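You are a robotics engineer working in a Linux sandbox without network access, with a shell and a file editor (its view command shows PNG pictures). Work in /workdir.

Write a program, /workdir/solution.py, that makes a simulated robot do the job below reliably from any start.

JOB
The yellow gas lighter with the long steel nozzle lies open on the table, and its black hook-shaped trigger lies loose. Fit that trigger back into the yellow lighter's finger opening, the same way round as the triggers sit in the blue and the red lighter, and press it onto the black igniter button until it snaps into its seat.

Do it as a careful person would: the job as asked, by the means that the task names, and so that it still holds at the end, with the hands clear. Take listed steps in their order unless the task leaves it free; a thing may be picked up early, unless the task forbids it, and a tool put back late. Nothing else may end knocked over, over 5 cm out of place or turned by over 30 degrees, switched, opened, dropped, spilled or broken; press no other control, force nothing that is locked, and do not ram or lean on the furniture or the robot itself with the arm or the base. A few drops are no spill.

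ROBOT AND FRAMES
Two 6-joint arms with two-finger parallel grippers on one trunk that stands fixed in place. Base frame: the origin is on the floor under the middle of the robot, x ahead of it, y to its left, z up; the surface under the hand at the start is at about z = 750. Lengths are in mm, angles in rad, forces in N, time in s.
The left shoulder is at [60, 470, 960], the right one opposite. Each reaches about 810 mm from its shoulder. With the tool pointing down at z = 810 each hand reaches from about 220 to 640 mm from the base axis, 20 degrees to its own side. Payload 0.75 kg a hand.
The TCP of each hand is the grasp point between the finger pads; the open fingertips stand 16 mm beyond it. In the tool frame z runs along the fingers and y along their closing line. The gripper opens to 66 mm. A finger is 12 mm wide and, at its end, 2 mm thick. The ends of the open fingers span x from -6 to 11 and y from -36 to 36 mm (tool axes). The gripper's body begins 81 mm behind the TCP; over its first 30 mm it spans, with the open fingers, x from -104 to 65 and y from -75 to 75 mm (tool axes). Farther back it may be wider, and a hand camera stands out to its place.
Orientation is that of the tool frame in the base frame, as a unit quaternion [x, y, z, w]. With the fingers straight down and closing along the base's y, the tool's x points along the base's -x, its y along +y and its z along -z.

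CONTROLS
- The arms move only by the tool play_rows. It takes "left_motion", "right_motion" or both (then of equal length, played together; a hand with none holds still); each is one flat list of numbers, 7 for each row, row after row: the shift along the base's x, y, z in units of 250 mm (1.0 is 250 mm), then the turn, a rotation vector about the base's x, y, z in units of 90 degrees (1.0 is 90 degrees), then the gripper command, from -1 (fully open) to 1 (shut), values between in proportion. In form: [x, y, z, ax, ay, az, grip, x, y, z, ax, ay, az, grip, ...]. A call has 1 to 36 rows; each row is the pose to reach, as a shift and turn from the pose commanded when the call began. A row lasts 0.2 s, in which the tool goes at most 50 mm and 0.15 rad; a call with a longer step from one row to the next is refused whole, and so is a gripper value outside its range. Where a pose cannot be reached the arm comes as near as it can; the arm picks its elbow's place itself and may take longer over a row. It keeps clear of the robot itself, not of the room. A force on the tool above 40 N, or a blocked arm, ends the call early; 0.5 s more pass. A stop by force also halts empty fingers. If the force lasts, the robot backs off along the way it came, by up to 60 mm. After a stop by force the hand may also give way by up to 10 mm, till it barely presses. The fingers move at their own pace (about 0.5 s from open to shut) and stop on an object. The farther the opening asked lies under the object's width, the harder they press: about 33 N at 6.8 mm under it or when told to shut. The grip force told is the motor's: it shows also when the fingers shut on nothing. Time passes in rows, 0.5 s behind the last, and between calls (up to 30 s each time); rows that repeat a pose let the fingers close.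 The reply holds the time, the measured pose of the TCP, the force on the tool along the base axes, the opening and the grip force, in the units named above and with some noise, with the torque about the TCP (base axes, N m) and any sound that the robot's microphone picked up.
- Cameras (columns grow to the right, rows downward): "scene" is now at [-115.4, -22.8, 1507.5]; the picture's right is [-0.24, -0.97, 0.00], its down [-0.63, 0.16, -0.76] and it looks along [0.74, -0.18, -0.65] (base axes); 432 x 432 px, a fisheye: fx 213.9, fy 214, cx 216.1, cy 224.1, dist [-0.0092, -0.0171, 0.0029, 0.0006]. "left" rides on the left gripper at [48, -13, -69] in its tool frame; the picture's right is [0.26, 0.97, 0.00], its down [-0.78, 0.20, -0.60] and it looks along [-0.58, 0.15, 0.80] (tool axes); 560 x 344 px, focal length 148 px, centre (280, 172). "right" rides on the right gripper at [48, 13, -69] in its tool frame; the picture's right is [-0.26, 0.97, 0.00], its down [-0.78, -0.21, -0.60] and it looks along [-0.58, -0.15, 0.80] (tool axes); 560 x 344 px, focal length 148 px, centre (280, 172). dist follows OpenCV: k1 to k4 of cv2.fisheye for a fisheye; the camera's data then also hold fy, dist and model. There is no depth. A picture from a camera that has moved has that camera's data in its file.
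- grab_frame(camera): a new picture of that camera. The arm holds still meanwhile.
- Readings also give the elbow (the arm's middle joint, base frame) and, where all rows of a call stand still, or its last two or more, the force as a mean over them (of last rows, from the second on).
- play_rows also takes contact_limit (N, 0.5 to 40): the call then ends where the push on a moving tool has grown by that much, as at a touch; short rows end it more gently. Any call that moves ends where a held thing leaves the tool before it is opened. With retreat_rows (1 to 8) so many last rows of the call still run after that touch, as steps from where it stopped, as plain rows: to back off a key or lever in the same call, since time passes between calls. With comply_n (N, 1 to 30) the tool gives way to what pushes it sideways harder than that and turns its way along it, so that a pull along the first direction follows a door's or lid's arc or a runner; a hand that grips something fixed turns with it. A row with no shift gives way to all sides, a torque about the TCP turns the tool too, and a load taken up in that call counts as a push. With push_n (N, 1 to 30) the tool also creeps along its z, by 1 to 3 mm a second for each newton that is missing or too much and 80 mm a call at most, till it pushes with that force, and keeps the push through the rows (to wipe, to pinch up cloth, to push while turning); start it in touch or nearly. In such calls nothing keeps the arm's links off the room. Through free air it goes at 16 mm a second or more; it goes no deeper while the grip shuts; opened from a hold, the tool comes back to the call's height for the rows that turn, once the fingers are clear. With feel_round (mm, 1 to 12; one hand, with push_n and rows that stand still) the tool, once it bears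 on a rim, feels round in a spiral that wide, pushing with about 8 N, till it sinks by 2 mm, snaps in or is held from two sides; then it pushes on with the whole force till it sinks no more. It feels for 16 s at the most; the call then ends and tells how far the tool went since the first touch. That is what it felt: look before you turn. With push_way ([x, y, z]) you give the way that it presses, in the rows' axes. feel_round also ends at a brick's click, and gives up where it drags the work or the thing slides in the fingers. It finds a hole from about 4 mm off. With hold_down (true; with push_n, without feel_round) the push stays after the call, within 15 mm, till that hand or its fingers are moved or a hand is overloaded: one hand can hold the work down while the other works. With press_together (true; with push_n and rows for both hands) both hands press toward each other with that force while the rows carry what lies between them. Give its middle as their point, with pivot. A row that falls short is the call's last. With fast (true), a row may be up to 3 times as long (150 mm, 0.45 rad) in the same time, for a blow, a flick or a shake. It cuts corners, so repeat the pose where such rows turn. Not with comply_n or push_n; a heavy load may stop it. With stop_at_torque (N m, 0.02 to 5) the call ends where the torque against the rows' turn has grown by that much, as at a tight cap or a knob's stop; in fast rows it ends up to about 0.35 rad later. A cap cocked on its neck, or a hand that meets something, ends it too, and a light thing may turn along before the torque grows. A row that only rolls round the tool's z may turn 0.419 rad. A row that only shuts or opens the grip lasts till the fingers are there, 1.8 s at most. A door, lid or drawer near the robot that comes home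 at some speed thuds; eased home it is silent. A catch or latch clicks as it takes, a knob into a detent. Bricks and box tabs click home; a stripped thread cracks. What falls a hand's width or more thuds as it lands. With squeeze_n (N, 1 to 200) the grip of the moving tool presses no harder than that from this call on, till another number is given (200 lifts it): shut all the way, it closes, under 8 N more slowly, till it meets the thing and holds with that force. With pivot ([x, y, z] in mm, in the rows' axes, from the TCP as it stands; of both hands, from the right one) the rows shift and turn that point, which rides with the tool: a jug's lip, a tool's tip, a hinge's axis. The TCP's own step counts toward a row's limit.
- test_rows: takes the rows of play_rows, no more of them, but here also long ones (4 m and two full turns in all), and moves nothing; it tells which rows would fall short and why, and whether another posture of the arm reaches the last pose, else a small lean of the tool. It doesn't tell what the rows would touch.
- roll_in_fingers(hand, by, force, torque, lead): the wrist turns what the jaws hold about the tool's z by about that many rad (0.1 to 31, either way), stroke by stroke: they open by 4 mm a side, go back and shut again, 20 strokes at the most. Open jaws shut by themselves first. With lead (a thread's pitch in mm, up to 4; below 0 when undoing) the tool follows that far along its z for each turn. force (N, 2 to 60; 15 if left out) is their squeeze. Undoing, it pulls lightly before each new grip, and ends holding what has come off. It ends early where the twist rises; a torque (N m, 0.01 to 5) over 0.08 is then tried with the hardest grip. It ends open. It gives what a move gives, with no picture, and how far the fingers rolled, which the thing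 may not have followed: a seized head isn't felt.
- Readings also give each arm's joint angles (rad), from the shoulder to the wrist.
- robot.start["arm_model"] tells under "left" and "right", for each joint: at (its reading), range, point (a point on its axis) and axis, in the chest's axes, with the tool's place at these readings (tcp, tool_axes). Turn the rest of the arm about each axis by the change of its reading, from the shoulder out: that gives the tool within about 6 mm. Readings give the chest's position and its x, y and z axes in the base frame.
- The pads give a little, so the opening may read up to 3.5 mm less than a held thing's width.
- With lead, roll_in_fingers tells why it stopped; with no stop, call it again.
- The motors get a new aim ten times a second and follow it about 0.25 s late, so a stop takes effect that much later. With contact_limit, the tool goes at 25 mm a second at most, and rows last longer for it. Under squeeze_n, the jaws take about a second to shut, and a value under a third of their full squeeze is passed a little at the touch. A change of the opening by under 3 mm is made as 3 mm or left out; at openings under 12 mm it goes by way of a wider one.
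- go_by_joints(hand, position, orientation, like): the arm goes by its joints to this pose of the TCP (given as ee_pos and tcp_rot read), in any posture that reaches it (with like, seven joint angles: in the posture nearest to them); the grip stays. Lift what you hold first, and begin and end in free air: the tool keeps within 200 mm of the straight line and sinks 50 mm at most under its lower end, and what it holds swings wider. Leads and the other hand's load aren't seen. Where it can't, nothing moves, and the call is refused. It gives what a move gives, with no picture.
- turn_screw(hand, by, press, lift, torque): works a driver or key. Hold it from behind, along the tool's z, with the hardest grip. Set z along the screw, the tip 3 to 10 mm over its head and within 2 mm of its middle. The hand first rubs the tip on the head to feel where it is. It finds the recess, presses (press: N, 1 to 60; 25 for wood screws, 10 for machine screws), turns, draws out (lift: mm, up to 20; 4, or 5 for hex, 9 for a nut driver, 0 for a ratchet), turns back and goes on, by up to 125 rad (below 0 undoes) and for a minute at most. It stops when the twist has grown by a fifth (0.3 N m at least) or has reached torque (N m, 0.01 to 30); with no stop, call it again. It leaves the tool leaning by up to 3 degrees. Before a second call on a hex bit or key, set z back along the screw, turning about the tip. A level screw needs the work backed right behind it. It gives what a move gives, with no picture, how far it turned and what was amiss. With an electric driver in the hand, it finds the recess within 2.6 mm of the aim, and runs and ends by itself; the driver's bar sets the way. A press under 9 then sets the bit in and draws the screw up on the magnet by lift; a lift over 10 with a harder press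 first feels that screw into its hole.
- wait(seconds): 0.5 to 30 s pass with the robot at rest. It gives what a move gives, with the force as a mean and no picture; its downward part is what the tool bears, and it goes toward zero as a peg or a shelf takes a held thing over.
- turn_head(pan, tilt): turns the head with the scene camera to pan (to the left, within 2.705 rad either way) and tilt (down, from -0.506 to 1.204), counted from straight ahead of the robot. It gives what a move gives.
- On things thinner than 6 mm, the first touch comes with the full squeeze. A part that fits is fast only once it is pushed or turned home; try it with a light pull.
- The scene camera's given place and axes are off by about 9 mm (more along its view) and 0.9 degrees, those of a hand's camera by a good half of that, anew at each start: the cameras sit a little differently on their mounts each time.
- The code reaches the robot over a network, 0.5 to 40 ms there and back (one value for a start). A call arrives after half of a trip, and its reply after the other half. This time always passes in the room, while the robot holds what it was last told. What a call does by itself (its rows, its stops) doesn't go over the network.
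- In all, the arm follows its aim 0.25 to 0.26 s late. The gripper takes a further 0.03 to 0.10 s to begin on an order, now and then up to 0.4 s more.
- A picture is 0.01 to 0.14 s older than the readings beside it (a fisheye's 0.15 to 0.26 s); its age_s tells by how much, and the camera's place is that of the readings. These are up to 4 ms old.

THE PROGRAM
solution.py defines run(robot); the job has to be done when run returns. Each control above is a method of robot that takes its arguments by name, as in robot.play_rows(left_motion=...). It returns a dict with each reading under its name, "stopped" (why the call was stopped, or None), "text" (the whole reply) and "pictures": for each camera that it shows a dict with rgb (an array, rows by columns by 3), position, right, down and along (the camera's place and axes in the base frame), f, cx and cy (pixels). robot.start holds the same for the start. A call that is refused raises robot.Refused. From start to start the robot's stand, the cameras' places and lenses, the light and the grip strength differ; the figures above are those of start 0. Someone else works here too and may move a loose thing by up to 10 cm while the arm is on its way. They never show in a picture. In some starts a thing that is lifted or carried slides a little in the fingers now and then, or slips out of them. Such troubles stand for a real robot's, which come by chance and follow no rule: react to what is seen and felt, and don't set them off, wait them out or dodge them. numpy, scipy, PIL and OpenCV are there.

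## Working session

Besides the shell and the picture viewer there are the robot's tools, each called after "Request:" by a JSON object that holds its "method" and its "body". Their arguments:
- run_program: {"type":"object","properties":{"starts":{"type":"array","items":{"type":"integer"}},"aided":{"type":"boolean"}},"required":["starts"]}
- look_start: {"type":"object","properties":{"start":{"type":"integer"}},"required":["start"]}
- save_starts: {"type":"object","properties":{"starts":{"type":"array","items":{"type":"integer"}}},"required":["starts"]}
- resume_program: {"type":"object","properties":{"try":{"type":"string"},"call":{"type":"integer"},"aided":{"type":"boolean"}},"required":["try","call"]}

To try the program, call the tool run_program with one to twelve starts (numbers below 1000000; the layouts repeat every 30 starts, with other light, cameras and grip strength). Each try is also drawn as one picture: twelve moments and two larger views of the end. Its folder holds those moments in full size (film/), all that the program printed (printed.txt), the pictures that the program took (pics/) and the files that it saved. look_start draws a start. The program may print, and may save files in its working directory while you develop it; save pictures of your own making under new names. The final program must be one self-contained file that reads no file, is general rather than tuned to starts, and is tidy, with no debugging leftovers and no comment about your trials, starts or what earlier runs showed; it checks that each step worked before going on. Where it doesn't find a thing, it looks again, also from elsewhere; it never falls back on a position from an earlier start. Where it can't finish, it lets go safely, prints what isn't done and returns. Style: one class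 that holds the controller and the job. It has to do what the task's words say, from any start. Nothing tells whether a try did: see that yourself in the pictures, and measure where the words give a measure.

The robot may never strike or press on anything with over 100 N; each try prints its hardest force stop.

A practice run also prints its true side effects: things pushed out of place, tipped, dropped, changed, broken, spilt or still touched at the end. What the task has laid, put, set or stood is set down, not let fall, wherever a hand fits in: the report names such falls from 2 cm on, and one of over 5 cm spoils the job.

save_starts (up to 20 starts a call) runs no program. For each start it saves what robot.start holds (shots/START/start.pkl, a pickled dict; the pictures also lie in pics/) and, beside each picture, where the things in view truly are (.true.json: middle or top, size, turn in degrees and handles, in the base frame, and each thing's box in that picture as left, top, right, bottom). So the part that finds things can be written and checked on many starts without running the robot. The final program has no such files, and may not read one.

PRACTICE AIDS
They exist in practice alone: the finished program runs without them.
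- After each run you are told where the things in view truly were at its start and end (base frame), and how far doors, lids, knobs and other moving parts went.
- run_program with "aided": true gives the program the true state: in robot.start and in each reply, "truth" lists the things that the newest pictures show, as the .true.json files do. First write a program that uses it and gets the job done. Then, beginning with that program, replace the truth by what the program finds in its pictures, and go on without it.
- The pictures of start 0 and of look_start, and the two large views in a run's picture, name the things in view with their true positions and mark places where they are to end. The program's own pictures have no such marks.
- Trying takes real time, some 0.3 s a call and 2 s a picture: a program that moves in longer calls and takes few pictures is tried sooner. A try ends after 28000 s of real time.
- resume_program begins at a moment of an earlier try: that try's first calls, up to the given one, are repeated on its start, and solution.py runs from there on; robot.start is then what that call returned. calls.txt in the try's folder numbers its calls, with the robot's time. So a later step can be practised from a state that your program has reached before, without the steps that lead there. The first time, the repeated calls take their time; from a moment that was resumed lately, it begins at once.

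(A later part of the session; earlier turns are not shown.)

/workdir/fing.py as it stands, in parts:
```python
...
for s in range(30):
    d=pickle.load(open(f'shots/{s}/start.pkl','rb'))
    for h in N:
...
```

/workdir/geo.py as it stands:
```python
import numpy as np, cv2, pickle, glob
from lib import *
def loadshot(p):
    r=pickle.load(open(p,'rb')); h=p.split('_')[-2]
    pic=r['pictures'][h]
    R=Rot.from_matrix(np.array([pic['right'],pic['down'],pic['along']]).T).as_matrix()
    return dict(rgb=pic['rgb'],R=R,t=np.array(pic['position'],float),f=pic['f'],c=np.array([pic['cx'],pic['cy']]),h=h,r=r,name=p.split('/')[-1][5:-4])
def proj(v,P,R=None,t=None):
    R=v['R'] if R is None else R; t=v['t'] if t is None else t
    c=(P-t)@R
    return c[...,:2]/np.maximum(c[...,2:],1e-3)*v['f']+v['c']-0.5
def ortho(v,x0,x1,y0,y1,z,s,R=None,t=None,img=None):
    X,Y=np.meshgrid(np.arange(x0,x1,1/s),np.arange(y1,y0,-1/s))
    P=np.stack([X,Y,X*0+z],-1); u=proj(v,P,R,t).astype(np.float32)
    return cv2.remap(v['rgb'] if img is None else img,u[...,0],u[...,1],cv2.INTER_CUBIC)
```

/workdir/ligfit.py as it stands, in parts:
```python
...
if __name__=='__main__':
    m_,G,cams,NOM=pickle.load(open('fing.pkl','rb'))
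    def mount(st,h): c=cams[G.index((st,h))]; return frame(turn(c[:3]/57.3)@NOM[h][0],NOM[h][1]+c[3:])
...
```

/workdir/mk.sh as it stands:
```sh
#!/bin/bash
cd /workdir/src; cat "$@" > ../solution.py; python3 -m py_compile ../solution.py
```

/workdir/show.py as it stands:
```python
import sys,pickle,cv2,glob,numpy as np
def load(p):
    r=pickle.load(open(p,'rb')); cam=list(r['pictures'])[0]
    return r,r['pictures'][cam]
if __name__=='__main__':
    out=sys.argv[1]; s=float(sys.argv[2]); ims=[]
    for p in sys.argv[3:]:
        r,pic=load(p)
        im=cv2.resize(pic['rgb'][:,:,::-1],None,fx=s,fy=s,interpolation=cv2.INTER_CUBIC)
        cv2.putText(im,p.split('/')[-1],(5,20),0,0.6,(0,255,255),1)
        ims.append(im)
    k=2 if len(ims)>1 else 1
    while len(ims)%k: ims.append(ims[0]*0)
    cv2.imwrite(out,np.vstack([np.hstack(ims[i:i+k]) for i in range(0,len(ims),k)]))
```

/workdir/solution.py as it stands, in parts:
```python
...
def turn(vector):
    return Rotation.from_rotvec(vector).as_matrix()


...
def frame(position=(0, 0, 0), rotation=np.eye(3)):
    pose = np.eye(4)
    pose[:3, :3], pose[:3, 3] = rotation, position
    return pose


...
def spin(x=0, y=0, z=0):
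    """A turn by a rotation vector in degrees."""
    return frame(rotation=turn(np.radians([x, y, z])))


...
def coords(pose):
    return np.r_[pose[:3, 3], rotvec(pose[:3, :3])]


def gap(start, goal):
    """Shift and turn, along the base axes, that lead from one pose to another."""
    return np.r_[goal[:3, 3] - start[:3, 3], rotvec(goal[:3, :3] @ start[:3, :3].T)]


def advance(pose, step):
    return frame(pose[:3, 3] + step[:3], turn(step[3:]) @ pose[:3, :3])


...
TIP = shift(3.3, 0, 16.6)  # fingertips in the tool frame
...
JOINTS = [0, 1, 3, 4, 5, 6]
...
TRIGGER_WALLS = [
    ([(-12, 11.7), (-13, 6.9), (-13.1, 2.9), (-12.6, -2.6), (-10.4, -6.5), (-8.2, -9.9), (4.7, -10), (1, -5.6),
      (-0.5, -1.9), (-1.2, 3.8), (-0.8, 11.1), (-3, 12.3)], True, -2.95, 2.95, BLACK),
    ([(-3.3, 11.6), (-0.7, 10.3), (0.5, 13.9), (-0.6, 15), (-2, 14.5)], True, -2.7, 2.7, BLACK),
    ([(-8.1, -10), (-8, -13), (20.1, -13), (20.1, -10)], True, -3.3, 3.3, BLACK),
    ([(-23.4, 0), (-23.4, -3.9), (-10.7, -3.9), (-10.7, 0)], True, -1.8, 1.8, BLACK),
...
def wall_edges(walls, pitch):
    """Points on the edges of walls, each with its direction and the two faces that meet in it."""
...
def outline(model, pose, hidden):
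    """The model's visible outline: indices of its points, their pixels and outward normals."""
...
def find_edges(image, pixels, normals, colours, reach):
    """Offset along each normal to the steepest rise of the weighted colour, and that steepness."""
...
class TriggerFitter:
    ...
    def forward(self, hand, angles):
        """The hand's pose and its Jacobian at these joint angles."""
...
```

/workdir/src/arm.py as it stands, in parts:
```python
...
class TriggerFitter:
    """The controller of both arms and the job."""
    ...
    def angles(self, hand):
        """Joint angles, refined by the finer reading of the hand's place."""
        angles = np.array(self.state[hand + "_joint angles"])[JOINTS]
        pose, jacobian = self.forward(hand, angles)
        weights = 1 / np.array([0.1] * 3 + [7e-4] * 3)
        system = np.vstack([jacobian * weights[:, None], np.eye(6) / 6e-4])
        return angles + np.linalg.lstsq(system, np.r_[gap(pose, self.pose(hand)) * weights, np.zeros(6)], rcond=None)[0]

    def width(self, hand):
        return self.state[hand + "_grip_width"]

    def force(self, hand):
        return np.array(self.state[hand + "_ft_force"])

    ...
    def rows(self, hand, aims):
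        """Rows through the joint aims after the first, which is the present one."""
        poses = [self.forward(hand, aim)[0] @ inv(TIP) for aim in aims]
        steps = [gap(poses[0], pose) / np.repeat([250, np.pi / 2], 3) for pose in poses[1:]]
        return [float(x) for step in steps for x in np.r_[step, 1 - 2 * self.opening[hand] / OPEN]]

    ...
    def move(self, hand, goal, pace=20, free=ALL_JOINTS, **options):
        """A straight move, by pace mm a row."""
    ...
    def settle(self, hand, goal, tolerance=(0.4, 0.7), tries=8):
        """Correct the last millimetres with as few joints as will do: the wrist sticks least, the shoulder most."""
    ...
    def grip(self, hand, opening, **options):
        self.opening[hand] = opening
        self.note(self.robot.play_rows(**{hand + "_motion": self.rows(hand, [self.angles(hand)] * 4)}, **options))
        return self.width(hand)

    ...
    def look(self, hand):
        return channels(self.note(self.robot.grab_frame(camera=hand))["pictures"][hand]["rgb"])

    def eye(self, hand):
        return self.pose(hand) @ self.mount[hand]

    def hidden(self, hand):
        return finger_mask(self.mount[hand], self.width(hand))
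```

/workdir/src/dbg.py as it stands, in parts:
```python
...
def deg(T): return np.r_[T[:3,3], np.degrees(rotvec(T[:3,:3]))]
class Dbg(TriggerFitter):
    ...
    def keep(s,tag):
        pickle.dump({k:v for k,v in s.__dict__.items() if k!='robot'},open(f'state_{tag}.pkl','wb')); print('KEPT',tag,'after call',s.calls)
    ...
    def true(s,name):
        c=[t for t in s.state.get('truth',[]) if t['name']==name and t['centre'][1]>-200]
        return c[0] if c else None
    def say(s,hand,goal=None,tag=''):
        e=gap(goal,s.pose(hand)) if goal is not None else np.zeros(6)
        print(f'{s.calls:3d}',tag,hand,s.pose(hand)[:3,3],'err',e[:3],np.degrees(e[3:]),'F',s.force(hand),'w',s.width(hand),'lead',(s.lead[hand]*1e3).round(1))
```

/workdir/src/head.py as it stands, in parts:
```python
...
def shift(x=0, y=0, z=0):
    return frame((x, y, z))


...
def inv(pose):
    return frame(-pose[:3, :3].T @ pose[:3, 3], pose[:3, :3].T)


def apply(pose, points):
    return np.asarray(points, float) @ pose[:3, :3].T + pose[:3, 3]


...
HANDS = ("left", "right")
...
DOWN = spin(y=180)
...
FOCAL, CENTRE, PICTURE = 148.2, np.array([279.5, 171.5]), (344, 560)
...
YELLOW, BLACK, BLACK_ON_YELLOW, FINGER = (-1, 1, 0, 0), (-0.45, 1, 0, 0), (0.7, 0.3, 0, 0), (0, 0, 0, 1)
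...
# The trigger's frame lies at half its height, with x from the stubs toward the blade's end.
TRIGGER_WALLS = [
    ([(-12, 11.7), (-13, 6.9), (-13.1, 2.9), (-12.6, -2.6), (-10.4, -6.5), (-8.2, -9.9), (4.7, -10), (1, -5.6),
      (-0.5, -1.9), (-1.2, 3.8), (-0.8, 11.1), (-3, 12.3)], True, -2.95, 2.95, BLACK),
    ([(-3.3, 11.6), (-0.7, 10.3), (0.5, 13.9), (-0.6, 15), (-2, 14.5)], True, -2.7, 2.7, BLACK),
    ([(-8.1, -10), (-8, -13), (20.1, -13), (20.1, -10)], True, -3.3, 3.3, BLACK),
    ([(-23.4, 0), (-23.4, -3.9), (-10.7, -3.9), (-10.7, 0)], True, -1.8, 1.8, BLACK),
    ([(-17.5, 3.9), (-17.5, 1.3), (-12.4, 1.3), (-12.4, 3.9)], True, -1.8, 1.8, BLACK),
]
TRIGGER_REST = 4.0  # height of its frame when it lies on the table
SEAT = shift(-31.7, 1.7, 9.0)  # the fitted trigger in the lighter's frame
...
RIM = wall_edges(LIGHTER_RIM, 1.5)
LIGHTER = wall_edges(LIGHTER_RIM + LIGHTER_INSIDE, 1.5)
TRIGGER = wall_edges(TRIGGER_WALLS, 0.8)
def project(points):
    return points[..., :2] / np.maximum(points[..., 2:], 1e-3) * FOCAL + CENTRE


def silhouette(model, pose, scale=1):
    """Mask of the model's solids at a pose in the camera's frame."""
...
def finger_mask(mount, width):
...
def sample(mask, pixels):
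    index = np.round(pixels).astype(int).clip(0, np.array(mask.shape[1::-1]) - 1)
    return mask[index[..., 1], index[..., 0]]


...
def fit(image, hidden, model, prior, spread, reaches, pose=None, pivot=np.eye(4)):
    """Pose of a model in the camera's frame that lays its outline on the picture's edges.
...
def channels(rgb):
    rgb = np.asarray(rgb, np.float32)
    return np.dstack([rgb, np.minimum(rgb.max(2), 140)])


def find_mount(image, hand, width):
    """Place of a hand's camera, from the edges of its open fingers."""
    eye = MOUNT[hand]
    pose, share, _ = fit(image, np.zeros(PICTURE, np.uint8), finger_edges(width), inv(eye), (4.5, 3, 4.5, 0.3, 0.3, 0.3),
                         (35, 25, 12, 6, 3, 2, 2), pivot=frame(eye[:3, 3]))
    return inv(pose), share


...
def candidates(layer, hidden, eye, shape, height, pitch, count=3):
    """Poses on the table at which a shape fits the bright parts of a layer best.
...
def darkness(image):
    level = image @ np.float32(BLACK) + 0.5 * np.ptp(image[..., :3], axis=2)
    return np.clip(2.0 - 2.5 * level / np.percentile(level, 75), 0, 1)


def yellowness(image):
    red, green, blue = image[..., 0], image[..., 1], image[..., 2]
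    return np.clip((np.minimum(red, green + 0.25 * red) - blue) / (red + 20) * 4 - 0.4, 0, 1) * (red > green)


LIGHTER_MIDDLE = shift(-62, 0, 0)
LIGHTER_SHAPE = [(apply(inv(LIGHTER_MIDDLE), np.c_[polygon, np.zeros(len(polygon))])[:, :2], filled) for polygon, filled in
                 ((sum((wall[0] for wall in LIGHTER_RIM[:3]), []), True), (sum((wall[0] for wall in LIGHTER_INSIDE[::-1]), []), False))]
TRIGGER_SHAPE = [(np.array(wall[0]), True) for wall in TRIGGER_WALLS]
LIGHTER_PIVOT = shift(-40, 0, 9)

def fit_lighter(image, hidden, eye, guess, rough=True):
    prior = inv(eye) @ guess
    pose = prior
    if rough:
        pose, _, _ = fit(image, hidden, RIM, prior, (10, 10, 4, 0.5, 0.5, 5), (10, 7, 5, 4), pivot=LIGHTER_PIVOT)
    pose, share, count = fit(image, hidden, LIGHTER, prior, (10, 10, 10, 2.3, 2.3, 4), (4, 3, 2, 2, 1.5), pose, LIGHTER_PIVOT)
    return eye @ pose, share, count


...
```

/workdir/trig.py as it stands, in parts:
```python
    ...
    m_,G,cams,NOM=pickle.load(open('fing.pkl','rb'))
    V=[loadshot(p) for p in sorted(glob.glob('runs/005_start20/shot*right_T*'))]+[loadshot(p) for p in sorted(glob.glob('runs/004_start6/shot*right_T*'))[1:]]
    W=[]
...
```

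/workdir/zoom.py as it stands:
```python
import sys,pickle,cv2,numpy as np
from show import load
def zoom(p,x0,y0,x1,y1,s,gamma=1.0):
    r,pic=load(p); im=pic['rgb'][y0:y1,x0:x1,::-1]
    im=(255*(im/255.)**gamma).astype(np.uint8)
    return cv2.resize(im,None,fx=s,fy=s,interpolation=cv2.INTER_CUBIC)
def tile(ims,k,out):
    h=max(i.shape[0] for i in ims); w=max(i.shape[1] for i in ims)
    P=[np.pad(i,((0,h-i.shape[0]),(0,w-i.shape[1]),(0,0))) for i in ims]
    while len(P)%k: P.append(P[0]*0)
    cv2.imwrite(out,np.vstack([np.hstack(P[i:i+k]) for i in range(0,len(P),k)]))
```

```bash
cd /workdir/src && cut -c1-170 ../runs/009_start0/printed.txt | head -24; python3 - <<'E'
s=open('head.py').read()
a=s.index('def fit_lighter')
s=s[:a]+'''YELLOW_SPOTS = [(-40, -15, 5), (-30, -14, 5), (-22, -13, 5), (-62, 15, 6), (-70, 14, 6), (-80, 13, 6)]
IGNITER_SPOTS = [(-64, 5.5, 11), (-68, 5.5, 11), (-72, 5.5, 11)]


def fit_lighter(image, hidden, eye, guess):
    """The lighter's pose near a guess and the number of edge points that bear it out, or None."""
    prior = inv(eye) @ guess
    pose, _, _ = fit(image, hidden, RIM, prior, (10, 10, 4, 0.5, 0.5, 5), (10, 7, 5, 4), pivot=LIGHTER_PIVOT)
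    pose, share, count = fit(image, hidden, LIGHTER, prior, (10, 10, 10, 2.3, 2.3, 4), (4, 3, 2, 2, 1.5), pose, LIGHTER_PIVOT)
    yellow, igniter = (project(apply(pose, spots)) for spots in (YELLOW_SPOTS, IGNITER_SPOTS))
    in_view = (np.abs(igniter - CENTRE) < CENTRE).all() and not sample(hidden, igniter).any()
    looks_right = np.sort(sample(yellowness(image), yellow))[-3] > 0.5 and sample(darkness(image), igniter).mean() > 0.3
    return (eye @ pose, count) if share > 0.7 and count > 80 and in_view and looks_right else None


def fit_trigger(image, hidden, eye, guess, spread=(6, 6, 6, 2, 2, 8)):
    """The trigger's pose near a guess and the number of edge points that bear it out, or None."""
    pose, share, count = fit(image, hidden, TRIGGER, inv(eye) @ guess, spread, (4, 3, 3, 2, 2, 1.5, 1.5))
    return (eye @ pose, count) if share > 0.9 and count > 90 else None


def best(fits):
    return max(filter(None, fits), key=lambda found: found[1], default=(None, 0))[0]


def find_lighter(image, hidden, eye):
    return best(fit_lighter(image, hidden, eye, place @ inv(LIGHTER_MIDDLE))
                for place in candidates(yellowness(image), hidden, eye, LIGHTER_SHAPE, 7, 3))


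def find_trigger(image, hidden, eye):
    return best(fit_trigger(image, hidden, eye, place @ shift(z=TRIGGER_REST))
                for place in candidates(darkness(image), hidden, eye, TRIGGER_SHAPE, 5, 1.3))


'''
open('head.py','w').write(s)
E
../mk.sh head.py arm.py dbg.py; cd ..; cat > t2.py <<'E'
import pickle,time,json,sys,glob
from solution import *
def rep(T,t): return '--' if T is None else f'{(T[:2,3]-t[:2]).round()} {deg(T)[5]:.0f}'
for s in range(0,30):
    d=pickle.load(open(f'shots/{s}/start.pkl','rb'))
    class R: start=d
    c=TriggerFitter(R); out=f'{s}'
    tr={t['name']:t for h in ('left','right','scene') for t in json.load(open(f'shots/{s}/pics/000_{h}.true.json'))['things'] if t['centre'][1]>-200}
    for h in HANDS:
        im=channels(d['pictures'][h]['rgb']); c.mount[h],_=find_mount(im,h,66); eye=c.eye(h); hid=c.hidden(h)
        out+=f' | L {rep(find_lighter(im,hid,eye),tr["gas lighter"]["centre"])} T {rep(find_trigger(im,hid,eye),tr["lighter trigger"]["centre"])}'
    print(out)
for p in sorted(glob.glob('runs/00[89]*/view*')):
    v=pickle.load(open(p,'rb')); im=channels(v['rgb']); eye=v['pose']@v['mount']; hid=finger_mask(v['mount'],v['width'])
    print(p[5:],rep(find_lighter(im,hid,eye),[331,105]),rep(find_trigger(im,hid,eye),[385,13]))
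E
python3 t2.py
```

```text
   lighter left [579.8  225.63 751.9   -2.31   0.61  46.7 ] 0.45/151 ([331.0, 105.0, 757.0], 0.0, 0)
   trigger [382.52  18.18 750.27  -1.15   1.54  10.96] 0.98/176 in hand [   2.91   51.84 -141.72   -2.12   -1.06   10.94] ([385.0, 13.0, 754.0], -90.0, 0)
   trigger [386.98  18.17 751.87  -0.2   -3.19  10.33] 0.97/163 in hand [  3.65   5.09 -31.72  -0.16   4.45  -0.71] ([385.0, 13.0, 754.0], -90.0, 0)
 11 up20 True left [400.04   8.89 770.73] err [-0.22 -0.18 -0.89] [ 0.56 -0.21  0.14] F [ 3.9 -5.4  2.8] w 22.4 lead [-0.6  6.7 -3.  -1.  -0.5  2. ]
   trigger [387.48  19.14 751.2    3.59  -2.16  10.74] 0.98/172 in hand [  1.22   0.24 -20.75   3.35  -0.98   0.19] ([385.0, 13.0, 754.0], -90.0, 0)
 20 up10 False left [401.04  10.25 757.  ] err [-0.58  0.66 -3.05] [ 0.57 -0.2  -0.06] F [ 7.7 -8.8  2.4] w 22.4 lead [-0.8  3.3  1.2 -1.2 -0.5  1.3]
   trigger [387.79  18.79 752.     2.72  -1.28  10.43] 0.90/155 in hand [ 0.88  0.93 -6.17 -1.31 -1.25 -0.26] ([385.0, 13.0, 754.0], -90.0, 0)
 29 up4 False left [401.7   10.41 754.63] err [-0.42  0.81 -0.18] [ 0.63 -0.16 -0.21] F [-5.2  8.5  2.4] w 22.4 lead [ 0.7  2.7 -4.   1.2  1.8 -1.8]
   trigger [387.73  18.74 752.34   2.15  -1.55  10.53] 0.89/157 in hand [ 0.22  0.84 -3.3  -1.17 -0.06  0.33] ([385.0, 13.0, 754.0], -90.0, 0)
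 33 up0 True left [402.48   9.36 751.51] err [ 0.33 -0.39  0.2 ] [ 0.73 -0.11  0.15] F [ 6.1 -8.8  2.8] w 22.4 lead [ 0.8  2.7 -0.   0.6 -0.5 -5.3]
   trigger [387.98  18.58 752.42   2.37  -0.64  10.7 ] 0.90/157 in hand [-0.02 -0.28 -0.38 -0.39 -1.12  0.01] ([385.0, 13.0, 754.0], -90.0, 0)
width 1.9
 35  left [402.48   9.03 751.61] err [0. 0. 0.] [0. 0. 0.] F [-5.6  6.6  1. ] w 1.9 lead [ 0.8  2.7 -0.   0.6 -0.5 -5.3]
   trigger [388.03  19.2  752.89   2.37  -1.21   9.85] 0.99/125 in hand [ 0.03 -1.04  0.09 -0.35 -0.53 -0.83] ([385.0, 13.0, 754.0], -91.0, 2)
 37  left [400.93  11.6  770.64] err [0. 0. 0.] [0. 0. 0.] F [-1.1  1.8 -7.6] w 1.9 lead [  1.5 -19.   -4.   -0.6   1.8  -4.2]
   trigger [386.43  21.68 772.26   3.13  -1.37  10.02] 1.00/127 in hand [ 0.02 -1.02  0.32 -0.34  0.1  -0.88] ([383.0, 15.0, 774.0], -90.0, 3)
   lighter left [579.37 223.61 748.71  -2.25   0.68  49.32] 0.50/48 None
   seat err [ 2.89  0.48 27.04 -1.25  0.44 -2.53] 0.83/105 grasp [-0.04 -0.96  0.42 -1.43 -0.92 -0.89] true None btn -0.0
 48 up18 False left [575.11 205.32 773.94] err [-1.1   0.72 -1.11] [-0.88 -1.27  0.11] F [-9.5  5.8 -1.6] w 1.9 lead [  0.2   7.6 -12.    1.6   1.8  -6. ]
   lighter left [581.   225.59 750.08  -2.25   0.31  49.55] 0.52/45 ([331.0, 105.0, 757.0], 0.0, 0)
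   seat err [-0.62  1.27 15.61 -0.91  0.16  0.41] 0.71/91 grasp [-0.01 -0.96  0.61 -0.94 -0.91 -0.33] true (array([226.,  95.,  20.]), -51.0, 4) btn -0.0
 54 up12 True left [577.78 206.53 770.59] err [-0.03  0.28  0.43] [-0.38 -1.55  0.17] F [-16.5   7.6  -1.2] w 1.9 lead [-0.4  7.1 -4.   2.9  0.5 -4.6]
   lighter left [580.78 226.04 748.58  -3.28   1.82  50.16] 0.62/55 None
   seat err [ 1.15 -0.11 12.96 -1.95 -3.28 -1.47] 0.69/88 grasp [-0.25 -0.69  1.38 -1.77 -0.08 -1.23] true None btn -0.0
0 | L -- T [-10.  -8.] 11 | L -- T [ 2. -7.] 10
1 | L [ 2. 16.] 1 T -- | L -- T [-10.  -3.] 14
2 | L -- T -- | L [16. -6.] -2 T --
3 | L [10. 23.] 3 T [14. 26.] 16 | L [-7.  7.] -7 T --
4 | L -- T [-1. 20.] 11 | L [ 18. -15.] -5 T [ 11. -14.] 7
5 | L [-4. -8.] -1 T [ -4. -16.] 11 | L -- T [-0. -1.] 12
6 | L -- T [  6. -19.] 11 | L -- T [  1. -22.] 5
7 | L -- T [-4. -5.] 11 | L -- T [-6. -4.] 12
8 | L -- T -- | L [-2.  9.] -3 T --
9 | L [ 2. -4.] -2 T -- | L -- T [8. 7.] 8
10 | L -- T [11. -3.] 11 | L -- T [-17.  12.] 10
11 | L [-4. 16.] -1 T [-2. 11.] 12 | L [-4. -4.] -3 T --
12 | L [17. 14.] -1 T [13.  8.] 12 | L [ 11. -27.] -5 T --
13 | L -- T [-8.  2.] 11 | L -- T [5. 2.] 11
14 | L -- T -- | L [  1. -25.] -9 T [-13. -26.] 6
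15 | L [  7. -12.] -5 T -- | L -- T [ -2. -13.] 11
16 | L -- T [ -4. -20.] 11 | L -- T [ 1. 13.] 9
17 | L [-15.  -4.] 1 T [-11. -12.] 12 | L [ 253. -408.] -4 T [-4. 20.] 11
18 | L [9. 8.] -1 T -- | L [ 21. -14.] -6 T --
19 | L [7. 8.] -1 T [6. 2.] 11 | L -- T [11.  3.] 2
20 | L [6. 7.] 2 T -- | L [ 254. -389.] 1 T [-4. 19.] 14
21 | L -- T [-10. -10.] 10 | L [-2. -6.] 2 T --
22 | L [1. 8.] -3 T [-4. -3.] 8 | L -- T [-7. -3.] 11
23 | L -- T [ 9. 10.] 14 | L -- T [-18.  -1.] 16
24 | L [-3.  9.] 5 T [6. 8.] 18 | L [  1. -15.] -2 T --
25 | L -- T [-3.  3.] 11 | L [-4. -1.] 2 T --
26 | L -- T [-2. -4.] 10 | L [ -3. -13.] -2 T [-7. -8.] 11
27 | L -- T [-2. 17.] 6 | L [ 10. -20.] -2 T --
28 | L [-17.   3.] -6 T [-27.  -5.] 7 | L [-1. 11.] -1 T --
29 | L [8. 0.] -3 T -- | L -- T [10. -6.] 10
008_start0/view_001_left.pkl [0. 3.] -2 [-3.  6.] 11
008_start0/view_002_left.pkl [0. 4.] -2 [-3.  7.] 11
008_start0/view_003_left.pkl -- [-7.  8.] 11
008_start0/view_004_left.pkl -- [2. 5.] 10
008_start0/view_005_left.pkl -- --
008_start0/view_006_left.pkl -- [3. 4.] 11
008_start0/view_007_left.pkl -- [3. 4.] 11
008_start0/view_008_left.pkl -- [-3. 10.] -13
008_start0/view_009_left.pkl -- [-3. 10.] -14
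008_start0/view_010_left.pkl [2. 5.] -0 --
008_start0/view_011_right.pkl -- --
008_start0/view_012_right.pkl -- --
008_start0/view_013_right.pkl -- --
008_start0/view_014_right.pkl -- --
008_start0/view_015_right.pkl -- --
008_start0/view_016_left.pkl [2. 5.] -0 --
009_start0/view_001_left.pkl -- [-2.  5.] 11
009_start0/view_002_left.pkl -- [-3.  5.] 11
009_start0/view_003_left.pkl -- [2. 5.] 10
009_start0/view_004_left.pkl -- [3. 6.] 11
009_start0/view_005_left.pkl -- --
009_start0/view_006_left.pkl -- --
009_start0/view_007_left.pkl -- --
009_start0/view_008_left.pkl -- [3. 6.] 10
009_start0/view_009_left.pkl -- [1. 9.] 10
009_start0/view_010_left.pkl -- --
009_start0/view_011_left.pkl -- --
009_start0/view_012_left.pkl -- --
009_start0/view_013_left.pkl -- --
009_start0/view_014_left.pkl -- --
009_start0/view_015_left.pkl -- --
009_start0/view_016_left.pkl -- --
009_start0/view_017_left.pkl -- --
009_start0/view_018_left.pkl -- --
009_start0/view_019_left.pkl -- --
```

```bash
cd /workdir; cat > ov.py <<'E'
import pickle,glob,sys
from solution import *
from zoom import tile
def overlay(v,model,T,hid,box=None,px=500,gamma=.6):
    im=channels(v['rgb']); eye=v['pose']@v['mount']; P=inv(eye)@T
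    i,u,n=outline(model,P,hid); r,s=find_edges(im,u,n,model['colour'][i],2); good=(s>4)&(np.abs(r)<.7)
    c=(u.min(0)+u.max(0))/2; sc=.8*px/np.ptp(u,axis=0).max()
    M=np.array([[sc,0,px/2-sc*c[0]],[0,sc,px/2-sc*c[1]]]); o=cv2.warpAffine((255*(v['rgb'][:,:,::-1]/255)**gamma).astype(np.uint8),M,(px,px),flags=cv2.INTER_CUBIC)
    for q,g in zip(u,good): cv2.circle(o,tuple(int(round(a)) for a in M@np.r_[q,1]),1 if g else 2,(0,255,255) if g else (0,0,255),-1)
    return o
def ld(run,n):
    v=pickle.load(open(glob.glob(f'runs/{run}*/view_{n:03d}*')[0],'rb')); return v,channels(v['rgb']),finger_mask(v['mount'],v['width']),v['pose']@v['mount']
if __name__=='__main__':
    ims=[]
    for n,T in ((4,(387.5,19.1,751.2,10.7)),(5,(387.8,18.8,752,10.4)),(7,(388,18.6,752.4,10.7)),(8,(388,19.2,752.9,9.9))):
        v,im,hid,eye=ld('009',n)
        P,sh,cn=fit(im,hid,TRIGGER,inv(eye)@shift(*T[:3])@spin(2,-1,T[3]),(6,6,6,2,2,8),(3,2,2,1.5,1.5)); ims.append(overlay(v,TRIGGER,eye@P,hid,px=600))
    tile(ims,2,'v/a.png')
E
rm -f v/a.png; python3 ov.py
```

```text
(no output)
```

View /workdir/v/a.png

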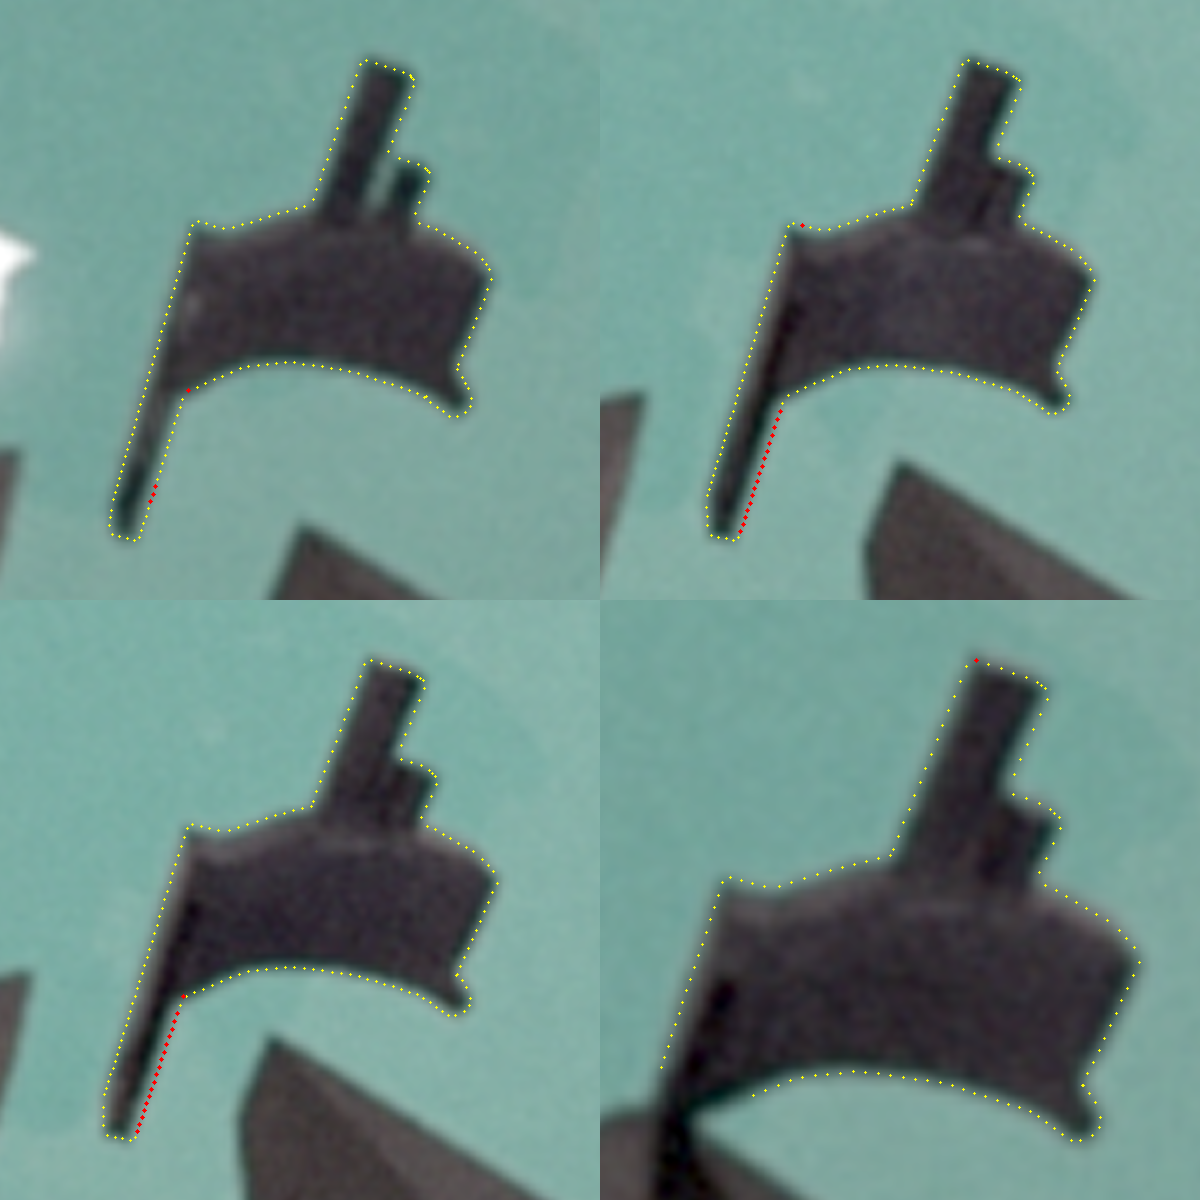

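```bash
cd /workdir; cat > refit_t.py <<'E'
import pickle,glob
from solution import *
from geo import loadshot
m_,G,cams,NOM=pickle.load(open('fing.pkl','rb'))
V=[]
for p in sorted(glob.glob('runs/005_start20/shot*right_T*'))[::2]:
    v=loadshot(p); c=cams[G.index((20,'right'))]; M=frame(NOM['right'][1]+c[3:]-TIP[:3,3],turn(c[:3]/57.3)@NOM['right'][0])
    pose=frame(v['r']['right_ee_pos'],Rotation.from_quat(v['r']['right_tcp_rot']).as_matrix())@TIP
    V.append(dict(rgb=v['rgb'],pose=pose,mount=M,width=66))
for p in sorted(glob.glob('runs/008*/view*left*'))[3:9]+sorted(glob.glob('runs/009*/view*left*'))[2:9]: V.append(pickle.load(open(p,'rb')))
W=[]
for v in V:
    v['im']=channels(v['rgb']); v['hid']=finger_mask(v['mount'],v['width']); eye=v['pose']@v['mount']
    r=[fit(v['im'],v['hid'],TRIGGER,inv(eye)@g@shift(z=4),(6,6,6,2,2,8),(4,3,3,2,2,1.5,1.5))+(g,) for g in candidates(darkness(v['im']),v['hid'],eye,TRIGGER_SHAPE,5,1.3)]
    if r:
        b=max(r,key=lambda a:a[1])
        if b[1]>.85: v['P']=b[0]; v['P0']=inv(eye)@b[3]@shift(z=4); W.append(v)
print(len(W),len(V))
W0=TRIGGER_WALLS; x0=np.concatenate([np.r_[np.ravel(w[0]),w[3]] for w in W0]); nx=len(x0)
def walls(x):
    out=[];k=0
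    for w in W0: n=2*len(w[0]); out.append((x[k:k+n].reshape(-1,2),True,-x[k+n],x[k+n],w[4])); k+=n+1
    return out
x=x0.copy()
for it,reach in enumerate([2,2,1.5,1.5,1.5,1.5]):
    M=wall_edges(walls(x),.8); dP=[]
    for j in range(nx):
        y=x.copy(); y[j]+=1e-6; dP.append(wall_edges(walls(y),.8)['point'])
    H=np.zeros((nx+6*len(W),)*2); b=np.zeros(len(H)); R=[];SH=[]
    for gi,v in enumerate(W):
        P=v['P']; i,u,n=outline(M,P,v['hid']); r,s=find_edges(v['im'],u,n,M['colour'][i],reach); w=(s>4)/(1+(r/.7)**2)/.25
        J=np.array([((project(apply(P,d[i]))-u)*n).sum(1)/1e-6 for d in dP]+[((project(apply(P@advance(np.eye(4),e),M['point'][i]))-u)*n).sum(1)/1e-5 for e in 1e-5*np.eye(6)]).T
        ii=nx+6*gi+np.arange(6); ix=np.r_[np.arange(nx),ii]; H[np.ix_(ix,ix)]+=J.T@(J*w[:,None]); b[ix]+=J.T@(w*r)
        k=1/np.array([6,6,6,.05,.05,.2])**2; H[ii,ii]+=k; b[ii]-=k*coords(inv(v['P0'])@P); R+=list(r); SH.append(np.mean(np.abs(r)<.7))
    ii=np.arange(nx); H[ii,ii]+=6; b[ii]-=6*(x-x0); d=np.linalg.solve(H,b); x+=d[:nx]
    for gi,v in enumerate(W): v['P']=v['P']@advance(np.eye(4),d[nx+6*gi:nx+6*gi+6])
    print(np.mean(np.abs(R)),np.sort(SH)[:5])
for w in walls(x): print([tuple(a) for a in w[0].round(1).tolist()],round(w[3],2))
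for v in W:
    if v['width']<5: print(deg(inv(v['mount']@v['P'])))
E
python3 refit_t.py
```

```text
28 28
0.203028316973018 [0.86 0.88 0.89 0.89 0.94]
0.16214162640922736 [0.91 0.97 0.97 0.98 0.98]
0.15752672061429995 [0.97 0.97 0.98 0.98 0.99]
0.15662583313251435 [0.96 0.96 0.97 0.98 0.98]
0.1564924426968135 [0.96 0.97 0.98 0.98 0.98]
0.15678188103452298 [0.96 0.97 0.98 0.98 0.98]
[(-11.9, 11.7), (-13.0, 7.3), (-13.1, 2.9), (-12.6, -2.7), (-10.4, -6.4), (-8.0, -9.9), (5.1, -9.8), (0.9, -5.7), (-0.5, -2.0), (-1.3, 3.8), (-0.9, 11.1), (-3.0, 12.3)] 2.89
[(-3.5, 11.7), (-0.9, 10.0), (0.4, 14.0), (-0.5, 15.0), (-1.8, 14.6)] 2.43
[(-8.0, -10.2), (-8.0, -13.0), (20.0, -12.9), (20.1, -10.3)] 3.38
[(-23.5, -0.2), (-23.6, -3.8), (-10.7, -3.8), (-10.7, -0.1)] 1.86
[(-17.5, 3.8), (-17.5, 1.4), (-12.4, 1.4), (-12.4, 3.9)] 1.89
[  10.43  -12.41    3.91    1.32 -177.18    5.03]
[  10.33  -12.4     4.08    0.95 -178.5     4.31]
[ 12.41 -12.53  -0.66  -0.87 177.99  -0.64]
[ 12.39 -12.55  -0.66  -0.91 178.19  -0.58]
```

```bash
cd /workdir; python3 - <<'E'
import pickle
from solution import *
d=pickle.load(open('shots/20/start.pkl','rb'))
class R: start=d
c=TriggerFitter(R); log=pickle.load(open('runs/006_start20/log.pkl','rb'))
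tick=2*np.pi/4096
for h in HANDS:
    Q=np.array([np.array(r[h+'_joint angles'])[JOINTS] for r in log if r['tag'].startswith(h)])
    ph=np.angle(np.exp(2j*np.pi*Q/tick).mean(0)); print('phase',ph,np.abs(np.exp(2j*np.pi*Q/tick).mean(0)))
    off=ph/2/np.pi*tick; E=[];E2=[]
    for r in log:
        if r['tag'].startswith(h):
            c.state.update(r); q=np.array(r[h+'_joint angles'])[JOINTS]; qq=np.round((q-off)/tick)*tick+off
            E.append(gap(c.forward(h,qq)[0],c.pose(h))); E2.append(gap(c.forward(h,q)[0],c.pose(h)))
    print(np.std(E,0)*[1,1,1,1e3,1e3,1e3],np.mean(E,0)*[1,1,1,1e3,1e3,1e3],np.std(E2,0)*[1,1,1,1e3,1e3,1e3])
    print(np.array([np.array(r[h+'_ee_pos']) for r in log if r['tag'].startswith(h)])[8:16])
E
```

```text
phase [ 2.28  1.07  2.85  0.15 -2.59 -1.19] [0.17 0.08 0.23 0.09 0.2  0.21]
[0.37 0.31 0.35 1.14 1.24 1.36] [-0.    0.14 -0.22  0.45 -0.04 -0.23] [0.34 0.22 0.34 0.99 1.12 1.25]
[[330.7  60.8 836.6]
 [330.1  60.6 836.5]
 [330.   60.7 836.3]
 [329.9  60.8 836.2]
 [329.8  60.9 836. ]
 [329.7  61.  835.7]
 [329.6  61.1 835.6]
 [329.5  61.1 835.4]]
phase [ 2.14  2.54 -2.38 -2.02  3.01 -1.04] [0.21 0.38 0.37 0.12 0.16 0.43]
[0.35 0.4  0.4  1.14 1.17 1.41] [-0.    0.03 -0.24 -0.13  0.05  0.64] [0.3  0.33 0.4  1.2  1.2  1.32]
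[[415.  -66.8 830. ]
 [414.9 -66.8 829.8]
 [414.7 -66.8 829.6]
 [414.7 -67.1 829.2]
 [414.6 -67.1 829.1]
 [414.5 -67.1 828.9]
 [414.4 -67.2 828.8]
 [414.2 -66.9 828.6]]
```

```bash
cd /workdir/src && python3 - <<'E'
s=open('head.py').read()
a=s.index('TRIGGER_WALLS = ['); b=s.index('TRIGGER_REST')
s=s[:a]+'''TRIGGER_WALLS = [
    ([(-11.9, 11.7), (-13, 7.3), (-13.1, 2.9), (-12.6, -2.7), (-10.4, -6.4), (-8, -10.2), (5.2, -10.2), (0.9, -5.7),
      (-0.5, -2), (-1.3, 3.8), (-0.9, 11.1), (-3, 12.3)], True, -2.9, 2.9, BLACK),
    ([(-3.5, 11.7), (-0.9, 10), (0.4, 14), (-0.5, 15), (-1.8, 14.6)], True, -2.45, 2.45, BLACK),
    ([(-8, -10.2), (-8, -13), (20, -12.9), (20.1, -10.4)], True, -3.4, 3.4, BLACK),
    ([(-23.5, -0.2), (-23.6, -3.8), (-10.7, -3.8), (-10.7, -0.1)], True, -1.85, 1.85, BLACK),
    ([(-17.5, 3.8), (-17.5, 1.4), (-12.4, 1.4), (-12.4, 3.9)], True, -1.85, 1.85, BLACK),
]
'''+s[b:]
s=s.replace("np.clip((np.minimum(red, green + 0.25 * red) - blue) / (red + 20) * 4 - 0.4, 0, 1) * (red > green)","np.clip(6 * (green - blue) / (red + 20) - 0.5, 0, 1) * (red > green)")
s=s.replace("share > 0.9 and count > 90","share > 0.87 and count > 90")
open('head.py','w').write(s)
s=open('dbg.py').read()
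s+='''    def rows(s,hand,aims):
        s.aims=aims; return super().rows(hand,aims)
    def play(s,hand,path,**o):
        q=s.angles(hand); l=s.lead[hand].copy(); r=super().play(hand,path,**o)
        s.__dict__.setdefault('plays',[]).append(dict(hand=hand,q0=q,path=np.array(path),aims=np.array(s.aims),q1=s.angles(hand),lead=l,F=np.r_[s.force(hand),s.state[hand+'_ft_torque']],call=s.calls,t=s.state['time_s']))
        pickle.dump(s.plays,open('plays.pkl','wb')); return r
'''
open('dbg.py','w').write(s)
E
cat > xc.py <<'E'

GRASP = shift(12.5, -12, -1.0) @ DOWN
class X(Dbg):
    def see_trigger(s,h,spread=(6,6,6,2,2,8)):
        im=s.look(h); eye=s.eye(h); hid=s.hidden(h)
        T=best([fit_trigger(im,hid,eye,s.T,spread)]) if s.T is not None else None
        if T is None: T=find_trigger(im,hid,eye)
        t=s.true('lighter trigger'); print('   trigger',deg(T),'in hand',deg(inv(GRASP)@inv(inv(s.pose(h))@T)),t and (t['centre'],t['yaw'],t['tilt']))
        s.T=T; return T
    def see_lighter(s,h,im=None):
        if im is None: im=s.look(h)
        eye=s.eye(h); hid=s.hidden(h)
        if getattr(s,'G',None) is not None and h=='left':
            hid=hid|cv2.dilate(silhouette(TRIGGER,inv(s.mount[h])@s.G),np.ones((5,5)))
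        T=best([fit_lighter(im,hid,eye,s.L[h])]) if h in s.L else None
        if T is None: T=find_lighter(im,hid,eye); print('   searched')
        t=s.true('gas lighter'); print('   lighter',h,deg(T),t and (t['centre'],t['yaw'],t['tilt']))
        s.L[h]=T; return T
    def see_both(s,h='left'):
        im=s.look(h); eye=s.eye(h)
        P,sh,n=fit(im,s.hidden(h),TRIGGER,inv(s.mount[h])@s.G,(1,1,1,2,2,2),(3,2,2,1.5,1.5)); s.G=s.mount[h]@P; T=s.pose(h)@s.G
        L=s.see_lighter(h,im=im); t=s.true('lighter trigger'); b=s.true('yellow lighter igniter button'); l=s.true('gas lighter')
        tr=(np.array(t['centre'])-l['centre'],t['yaw'],t['tilt']) if t and l else None
        print('   seat err',deg(inv(L@SEAT)@T),'%.2f/%d'%(sh,n),'grasp',deg(inv(GRASP)@inv(s.G)),'true',tr,'btn',b and b['now'])
        return L
    def to_seat(s,off,h='left'): return s.L[h]@SEAT@off@inv(s.G)
E
cat > x2.py <<'E'
def run(robot):
    c=X(robot); c.L={}; c.G=None; c.T=None
    for h in HANDS: c.mount[h],sh=find_mount(channels(robot.start['pictures'][h]['rgb']),h,c.width(h))
    c.move('right',shift(300,-250,920)@DOWN)
    h='left'
    c.move(h,shift(320,80,920)@DOWN); c.see_lighter(h)
    c.move(h,shift(400,20,860)@DOWN); c.see_trigger(h)
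    c.opening[h]=22
    c.move(h,shift(z=40)@c.T@GRASP); c.see_trigger(h)
    for up in (20,10,4,0):
        g=c.T@shift(z=up)@GRASP; c.move(h,g,5) if up>10 else None; ok=c.settle(h,g,(.7,1)); c.say(h,g,f'up{up} {ok}'); c.see_trigger(h)
    print('width',c.grip(h,0)); c.say(h); c.see_trigger(h)
    c.G=inv(c.pose(h))@c.T
    c.move(h,shift(z=28)@c.pose(h),5); c.say(h); c.T=c.pose(h)@c.G; c.see_trigger(h,(1.5,1.5,1.5,3,3,3)); c.G=inv(c.pose(h))@c.T
    c.move(h,c.to_seat(shift(4,0,20))); c.see_both()
    for up in (18,12,12):
        g=c.to_seat(shift(2,0,up)); ok=c.settle(h,g); c.say(h,g,f'up{up} {ok}'); c.see_both()
    c.keep('hover')
    for up in (8,5,3,1,0,-1):
        g=c.to_seat(shift(0,0,up)); ok=c.settle(h,g,tries=4); c.say(h,g,f'up{up} {ok}'); c.see_both()
    c.keep('down')
E
../mk.sh head.py arm.py dbg.py xc.py x2.py; cd ..; python3 t2.py | head -30 | grep -c "L \["; python3 t2.py | grep -E "^(17|20) "
```

```text
23
17 | L [-15.  -4.] 1 T [-12. -12.] 12 | L -- T [-4. 20.] 11
20 | L [6. 7.] 2 T -- | L -- T [-5. 19.] 14
```

Request:
{"method": "run_program", "body": {"starts": [0], "aided": true}}

```text
start 0: the program crashed; ended at 65 s after 73 calls; force stops 0; side effects: lighter trigger is still touched; picture: runs/010_start0/film.png
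truly, at the start (base frame, mm): yellow lighter igniter button middle [277.0, 111.0, 759.0], slid to -0.0 (shut 0.0, open 4.0); lighter trigger middle [385.0, 13.0, 754.0], turned -90.0 degrees; ignition wire middle [305.0, 108.0, 761.0]; gas lighter middle [331.0, 105.0, 757.0], turned 0.0 degrees; gas hose middle [298.0, 105.0, 756.0]; yellow lighter gas lever middle [266.0, 101.0, 761.0], slid to -0.0 (shut 0.0, open 4.0); tape roll middle [572.0, 345.0, 763.0], turned -70.0 degrees; lighter cover middle [548.0, 184.0, 755.0], turned 58.0 degrees; small screwdriver middle [575.0, -7.0, 758.0], turned 51.0 degrees; tweezers middle [505.0, 476.0, 754.0], turned -8.0 degrees; lighter cover middle [525.0, -243.0, 764.0], turned 3.0 degrees; lighter trigger middle [548.0, -239.0, 759.0], turned -90.0 degrees; gas lighter middle [581.0, -240.0, 757.0], turned 3.0 degrees; pliers middle [498.0, 562.0, 758.0], turned -22.0 degrees; tape tile middle [635.0, 425.0, 751.0], turned -82.0 degrees; lighter collar middle [640.0, -16.0, 759.0], turned -174.0 degrees
truly, at the end (base frame, mm): yellow lighter igniter button middle [277.0, 108.0, 759.0], slid to -0.0 (shut 0.0, open 4.0); ignition wire middle [305.0, 105.0, 758.0]; lighter trigger middle [299.0, 105.0, 761.0], turned -101.0 degrees; gas hose middle [298.0, 102.0, 756.0]; gas lighter middle [332.0, 104.0, 757.0], turned 2.0 degrees; yellow lighter gas lever middle [267.0, 97.0, 761.0], slid to -0.0 (shut 0.0, open 4.0); yellow lighter flame lever middle [258.0, 84.0, 759.0], turned to 0.0 degrees (shut -14.0, open 14.0); lighter cover middle [548.0, 184.0, 755.0], turned 58.0 degrees; small screwdriver middle [575.0, -7.0, 758.0], turned 51.0 degrees; lighter cover middle [525.0, -243.0, 764.0], turned 3.0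 degrees; lace mat middle [600.0, 100.0, 750.0], its own corners [[476.0, 273.0, 750.0], [476.0, -73.0, 750.0], [724.0, -74.0, 750.0], [724.0, 273.0, 750.0]], 100% lying open; lighter cover middle [535.0, -317.0, 764.0], turned -4.0 degrees; gas lighter middle [581.0, -240.0, 757.0], turned 3.0 degrees; lighter trigger middle [548.0, -239.0, 759.0], turned -90.0 degrees; gas lighter middle [592.0, -320.0, 757.0], turned -4.0 degrees; lighter trigger middle [558.0, -315.0, 759.0], turned -90.0 degrees
truly, parts that move: yellow lighter igniter button slides from 0 (shut) to 4 (open) mm: -0 at the start, -0 to -0 on the way, -0 at the end; yellow lighter gas lever slides from 0 (shut) to 4 (open) mm: -0 at the start, -0 to -0 on the way, -0 at the end; yellow lighter flame lever turns from -14 (shut) to 14 (open) degrees: 0 at the start, 0 to 0 on the way, 0 at the end
1] 0.84/107 grasp [ 0.47 -1.   -1.2   1.46 -1.94 -0.71] true (array([-31.,   0.,  11.]), -102.0, 4) btn -0.0
 57 up5 False left [314.5   98.29 762.22] err [-0.45  0.01 -0.05] [-0.19  1.45  0.02] F [-3.6  5.5  1.1] w 1.9 lead [ 0.4  5.6 -1.1 -3.4 -5.4  6. ]
   lighter left [334.28 110.25 748.39   5.67   1.82  -0.9 ] ([331.0, 105.0, 757.0], 0.0, 0)
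   seat err [-0.47  0.36  5.52 -0.29  1.42  0.17] 0.78/99 grasp [ 0.41 -0.98 -1.05  1.62 -1.83 -0.7 ] true (array([-32.,   0.,   9.]), -102.0, 4) btn -0.0
 62 up3 False left [313.9   97.67 760.01] err [-0.95 -0.45  0.11] [-0.72  1.41  0.09] F [ 2.8 -5.1  0.6] w 1.9 lead [ 0.6  4.8 -0.2 -1.2  1.8  6. ]
   lighter left [334.5  110.31 748.03   5.87   1.7   -0.68] ([331.0, 105.0, 757.0], 0.0, 0)
   seat err [-1.25 -0.23  4.08  0.87  0.73  0.13] 0.70/88 grasp [ 0.4  -1.13 -0.87  3.42 -1.04 -0.29] true (array([-33.,   0.,   7.]), -102.0, 4) btn -0.0
 67 up1 False left [314.14  99.46 757.18] err [-0.91  1.32 -0.1 ] [ 0.76  0.25 -0.17] F [-7.  10.8  0.1] w 1.9 lead [ 0.3  5.7 -4.  -1.2  0.5  6. ]
   lighter left [334.08 110.68 748.33   5.66   1.94   0.99] ([331.0, 105.0, 757.0], 2.0, 0)
   seat err [-0.43  1.93  0.77  1.71 -0.81 -1.83] 0.65/85 grasp [ 0.38 -1.25 -0.68  4.13 -0.33 -0.31] true (array([-32.,   2.,   4.]), -103.0, 4) btn -0.0
 72 up0 False left [314.79  98.34 756.66] err [-0.2   0.37  0.19] [ 1.35 -0.86  0.11] F [-0.8  0.5 -0.5] w 1.9 lead [0.2 5.1 0.6 3.6 1.8 0.6]
   searched
Traceback (most recent call last):
  File "solution.py", line 587, in run
    g=c.to_seat(shift(0,0,up)); ok=c.settle(h,g,tries=4); c.say(h,g,f'up{up} {ok}'); c.see_both()
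                                                                                     ~~~~~~~~~~^^
  File "solution.py", line 563, in see_both
    L=s.see_lighter(h,im=im); t=s.true('lighter trigger'); b=s.true('yellow lighter igniter button'); l=s.true('gas lighter')
  File "solution.py", line 558, in see_lighter
    t=s.true('gas lighter'); print('   lighter',h,deg(T),t and (t['centre'],t['yaw'],t['tilt']))
                                                  ~~~^^^
  File "solution.py", line 512, in deg
    def deg(T): return np.r_[T[:3,3], np.degrees(rotvec(T[:3,:3]))]
                             ~^^^^^^
TypeError: 'NoneType' object is not subscriptable
```

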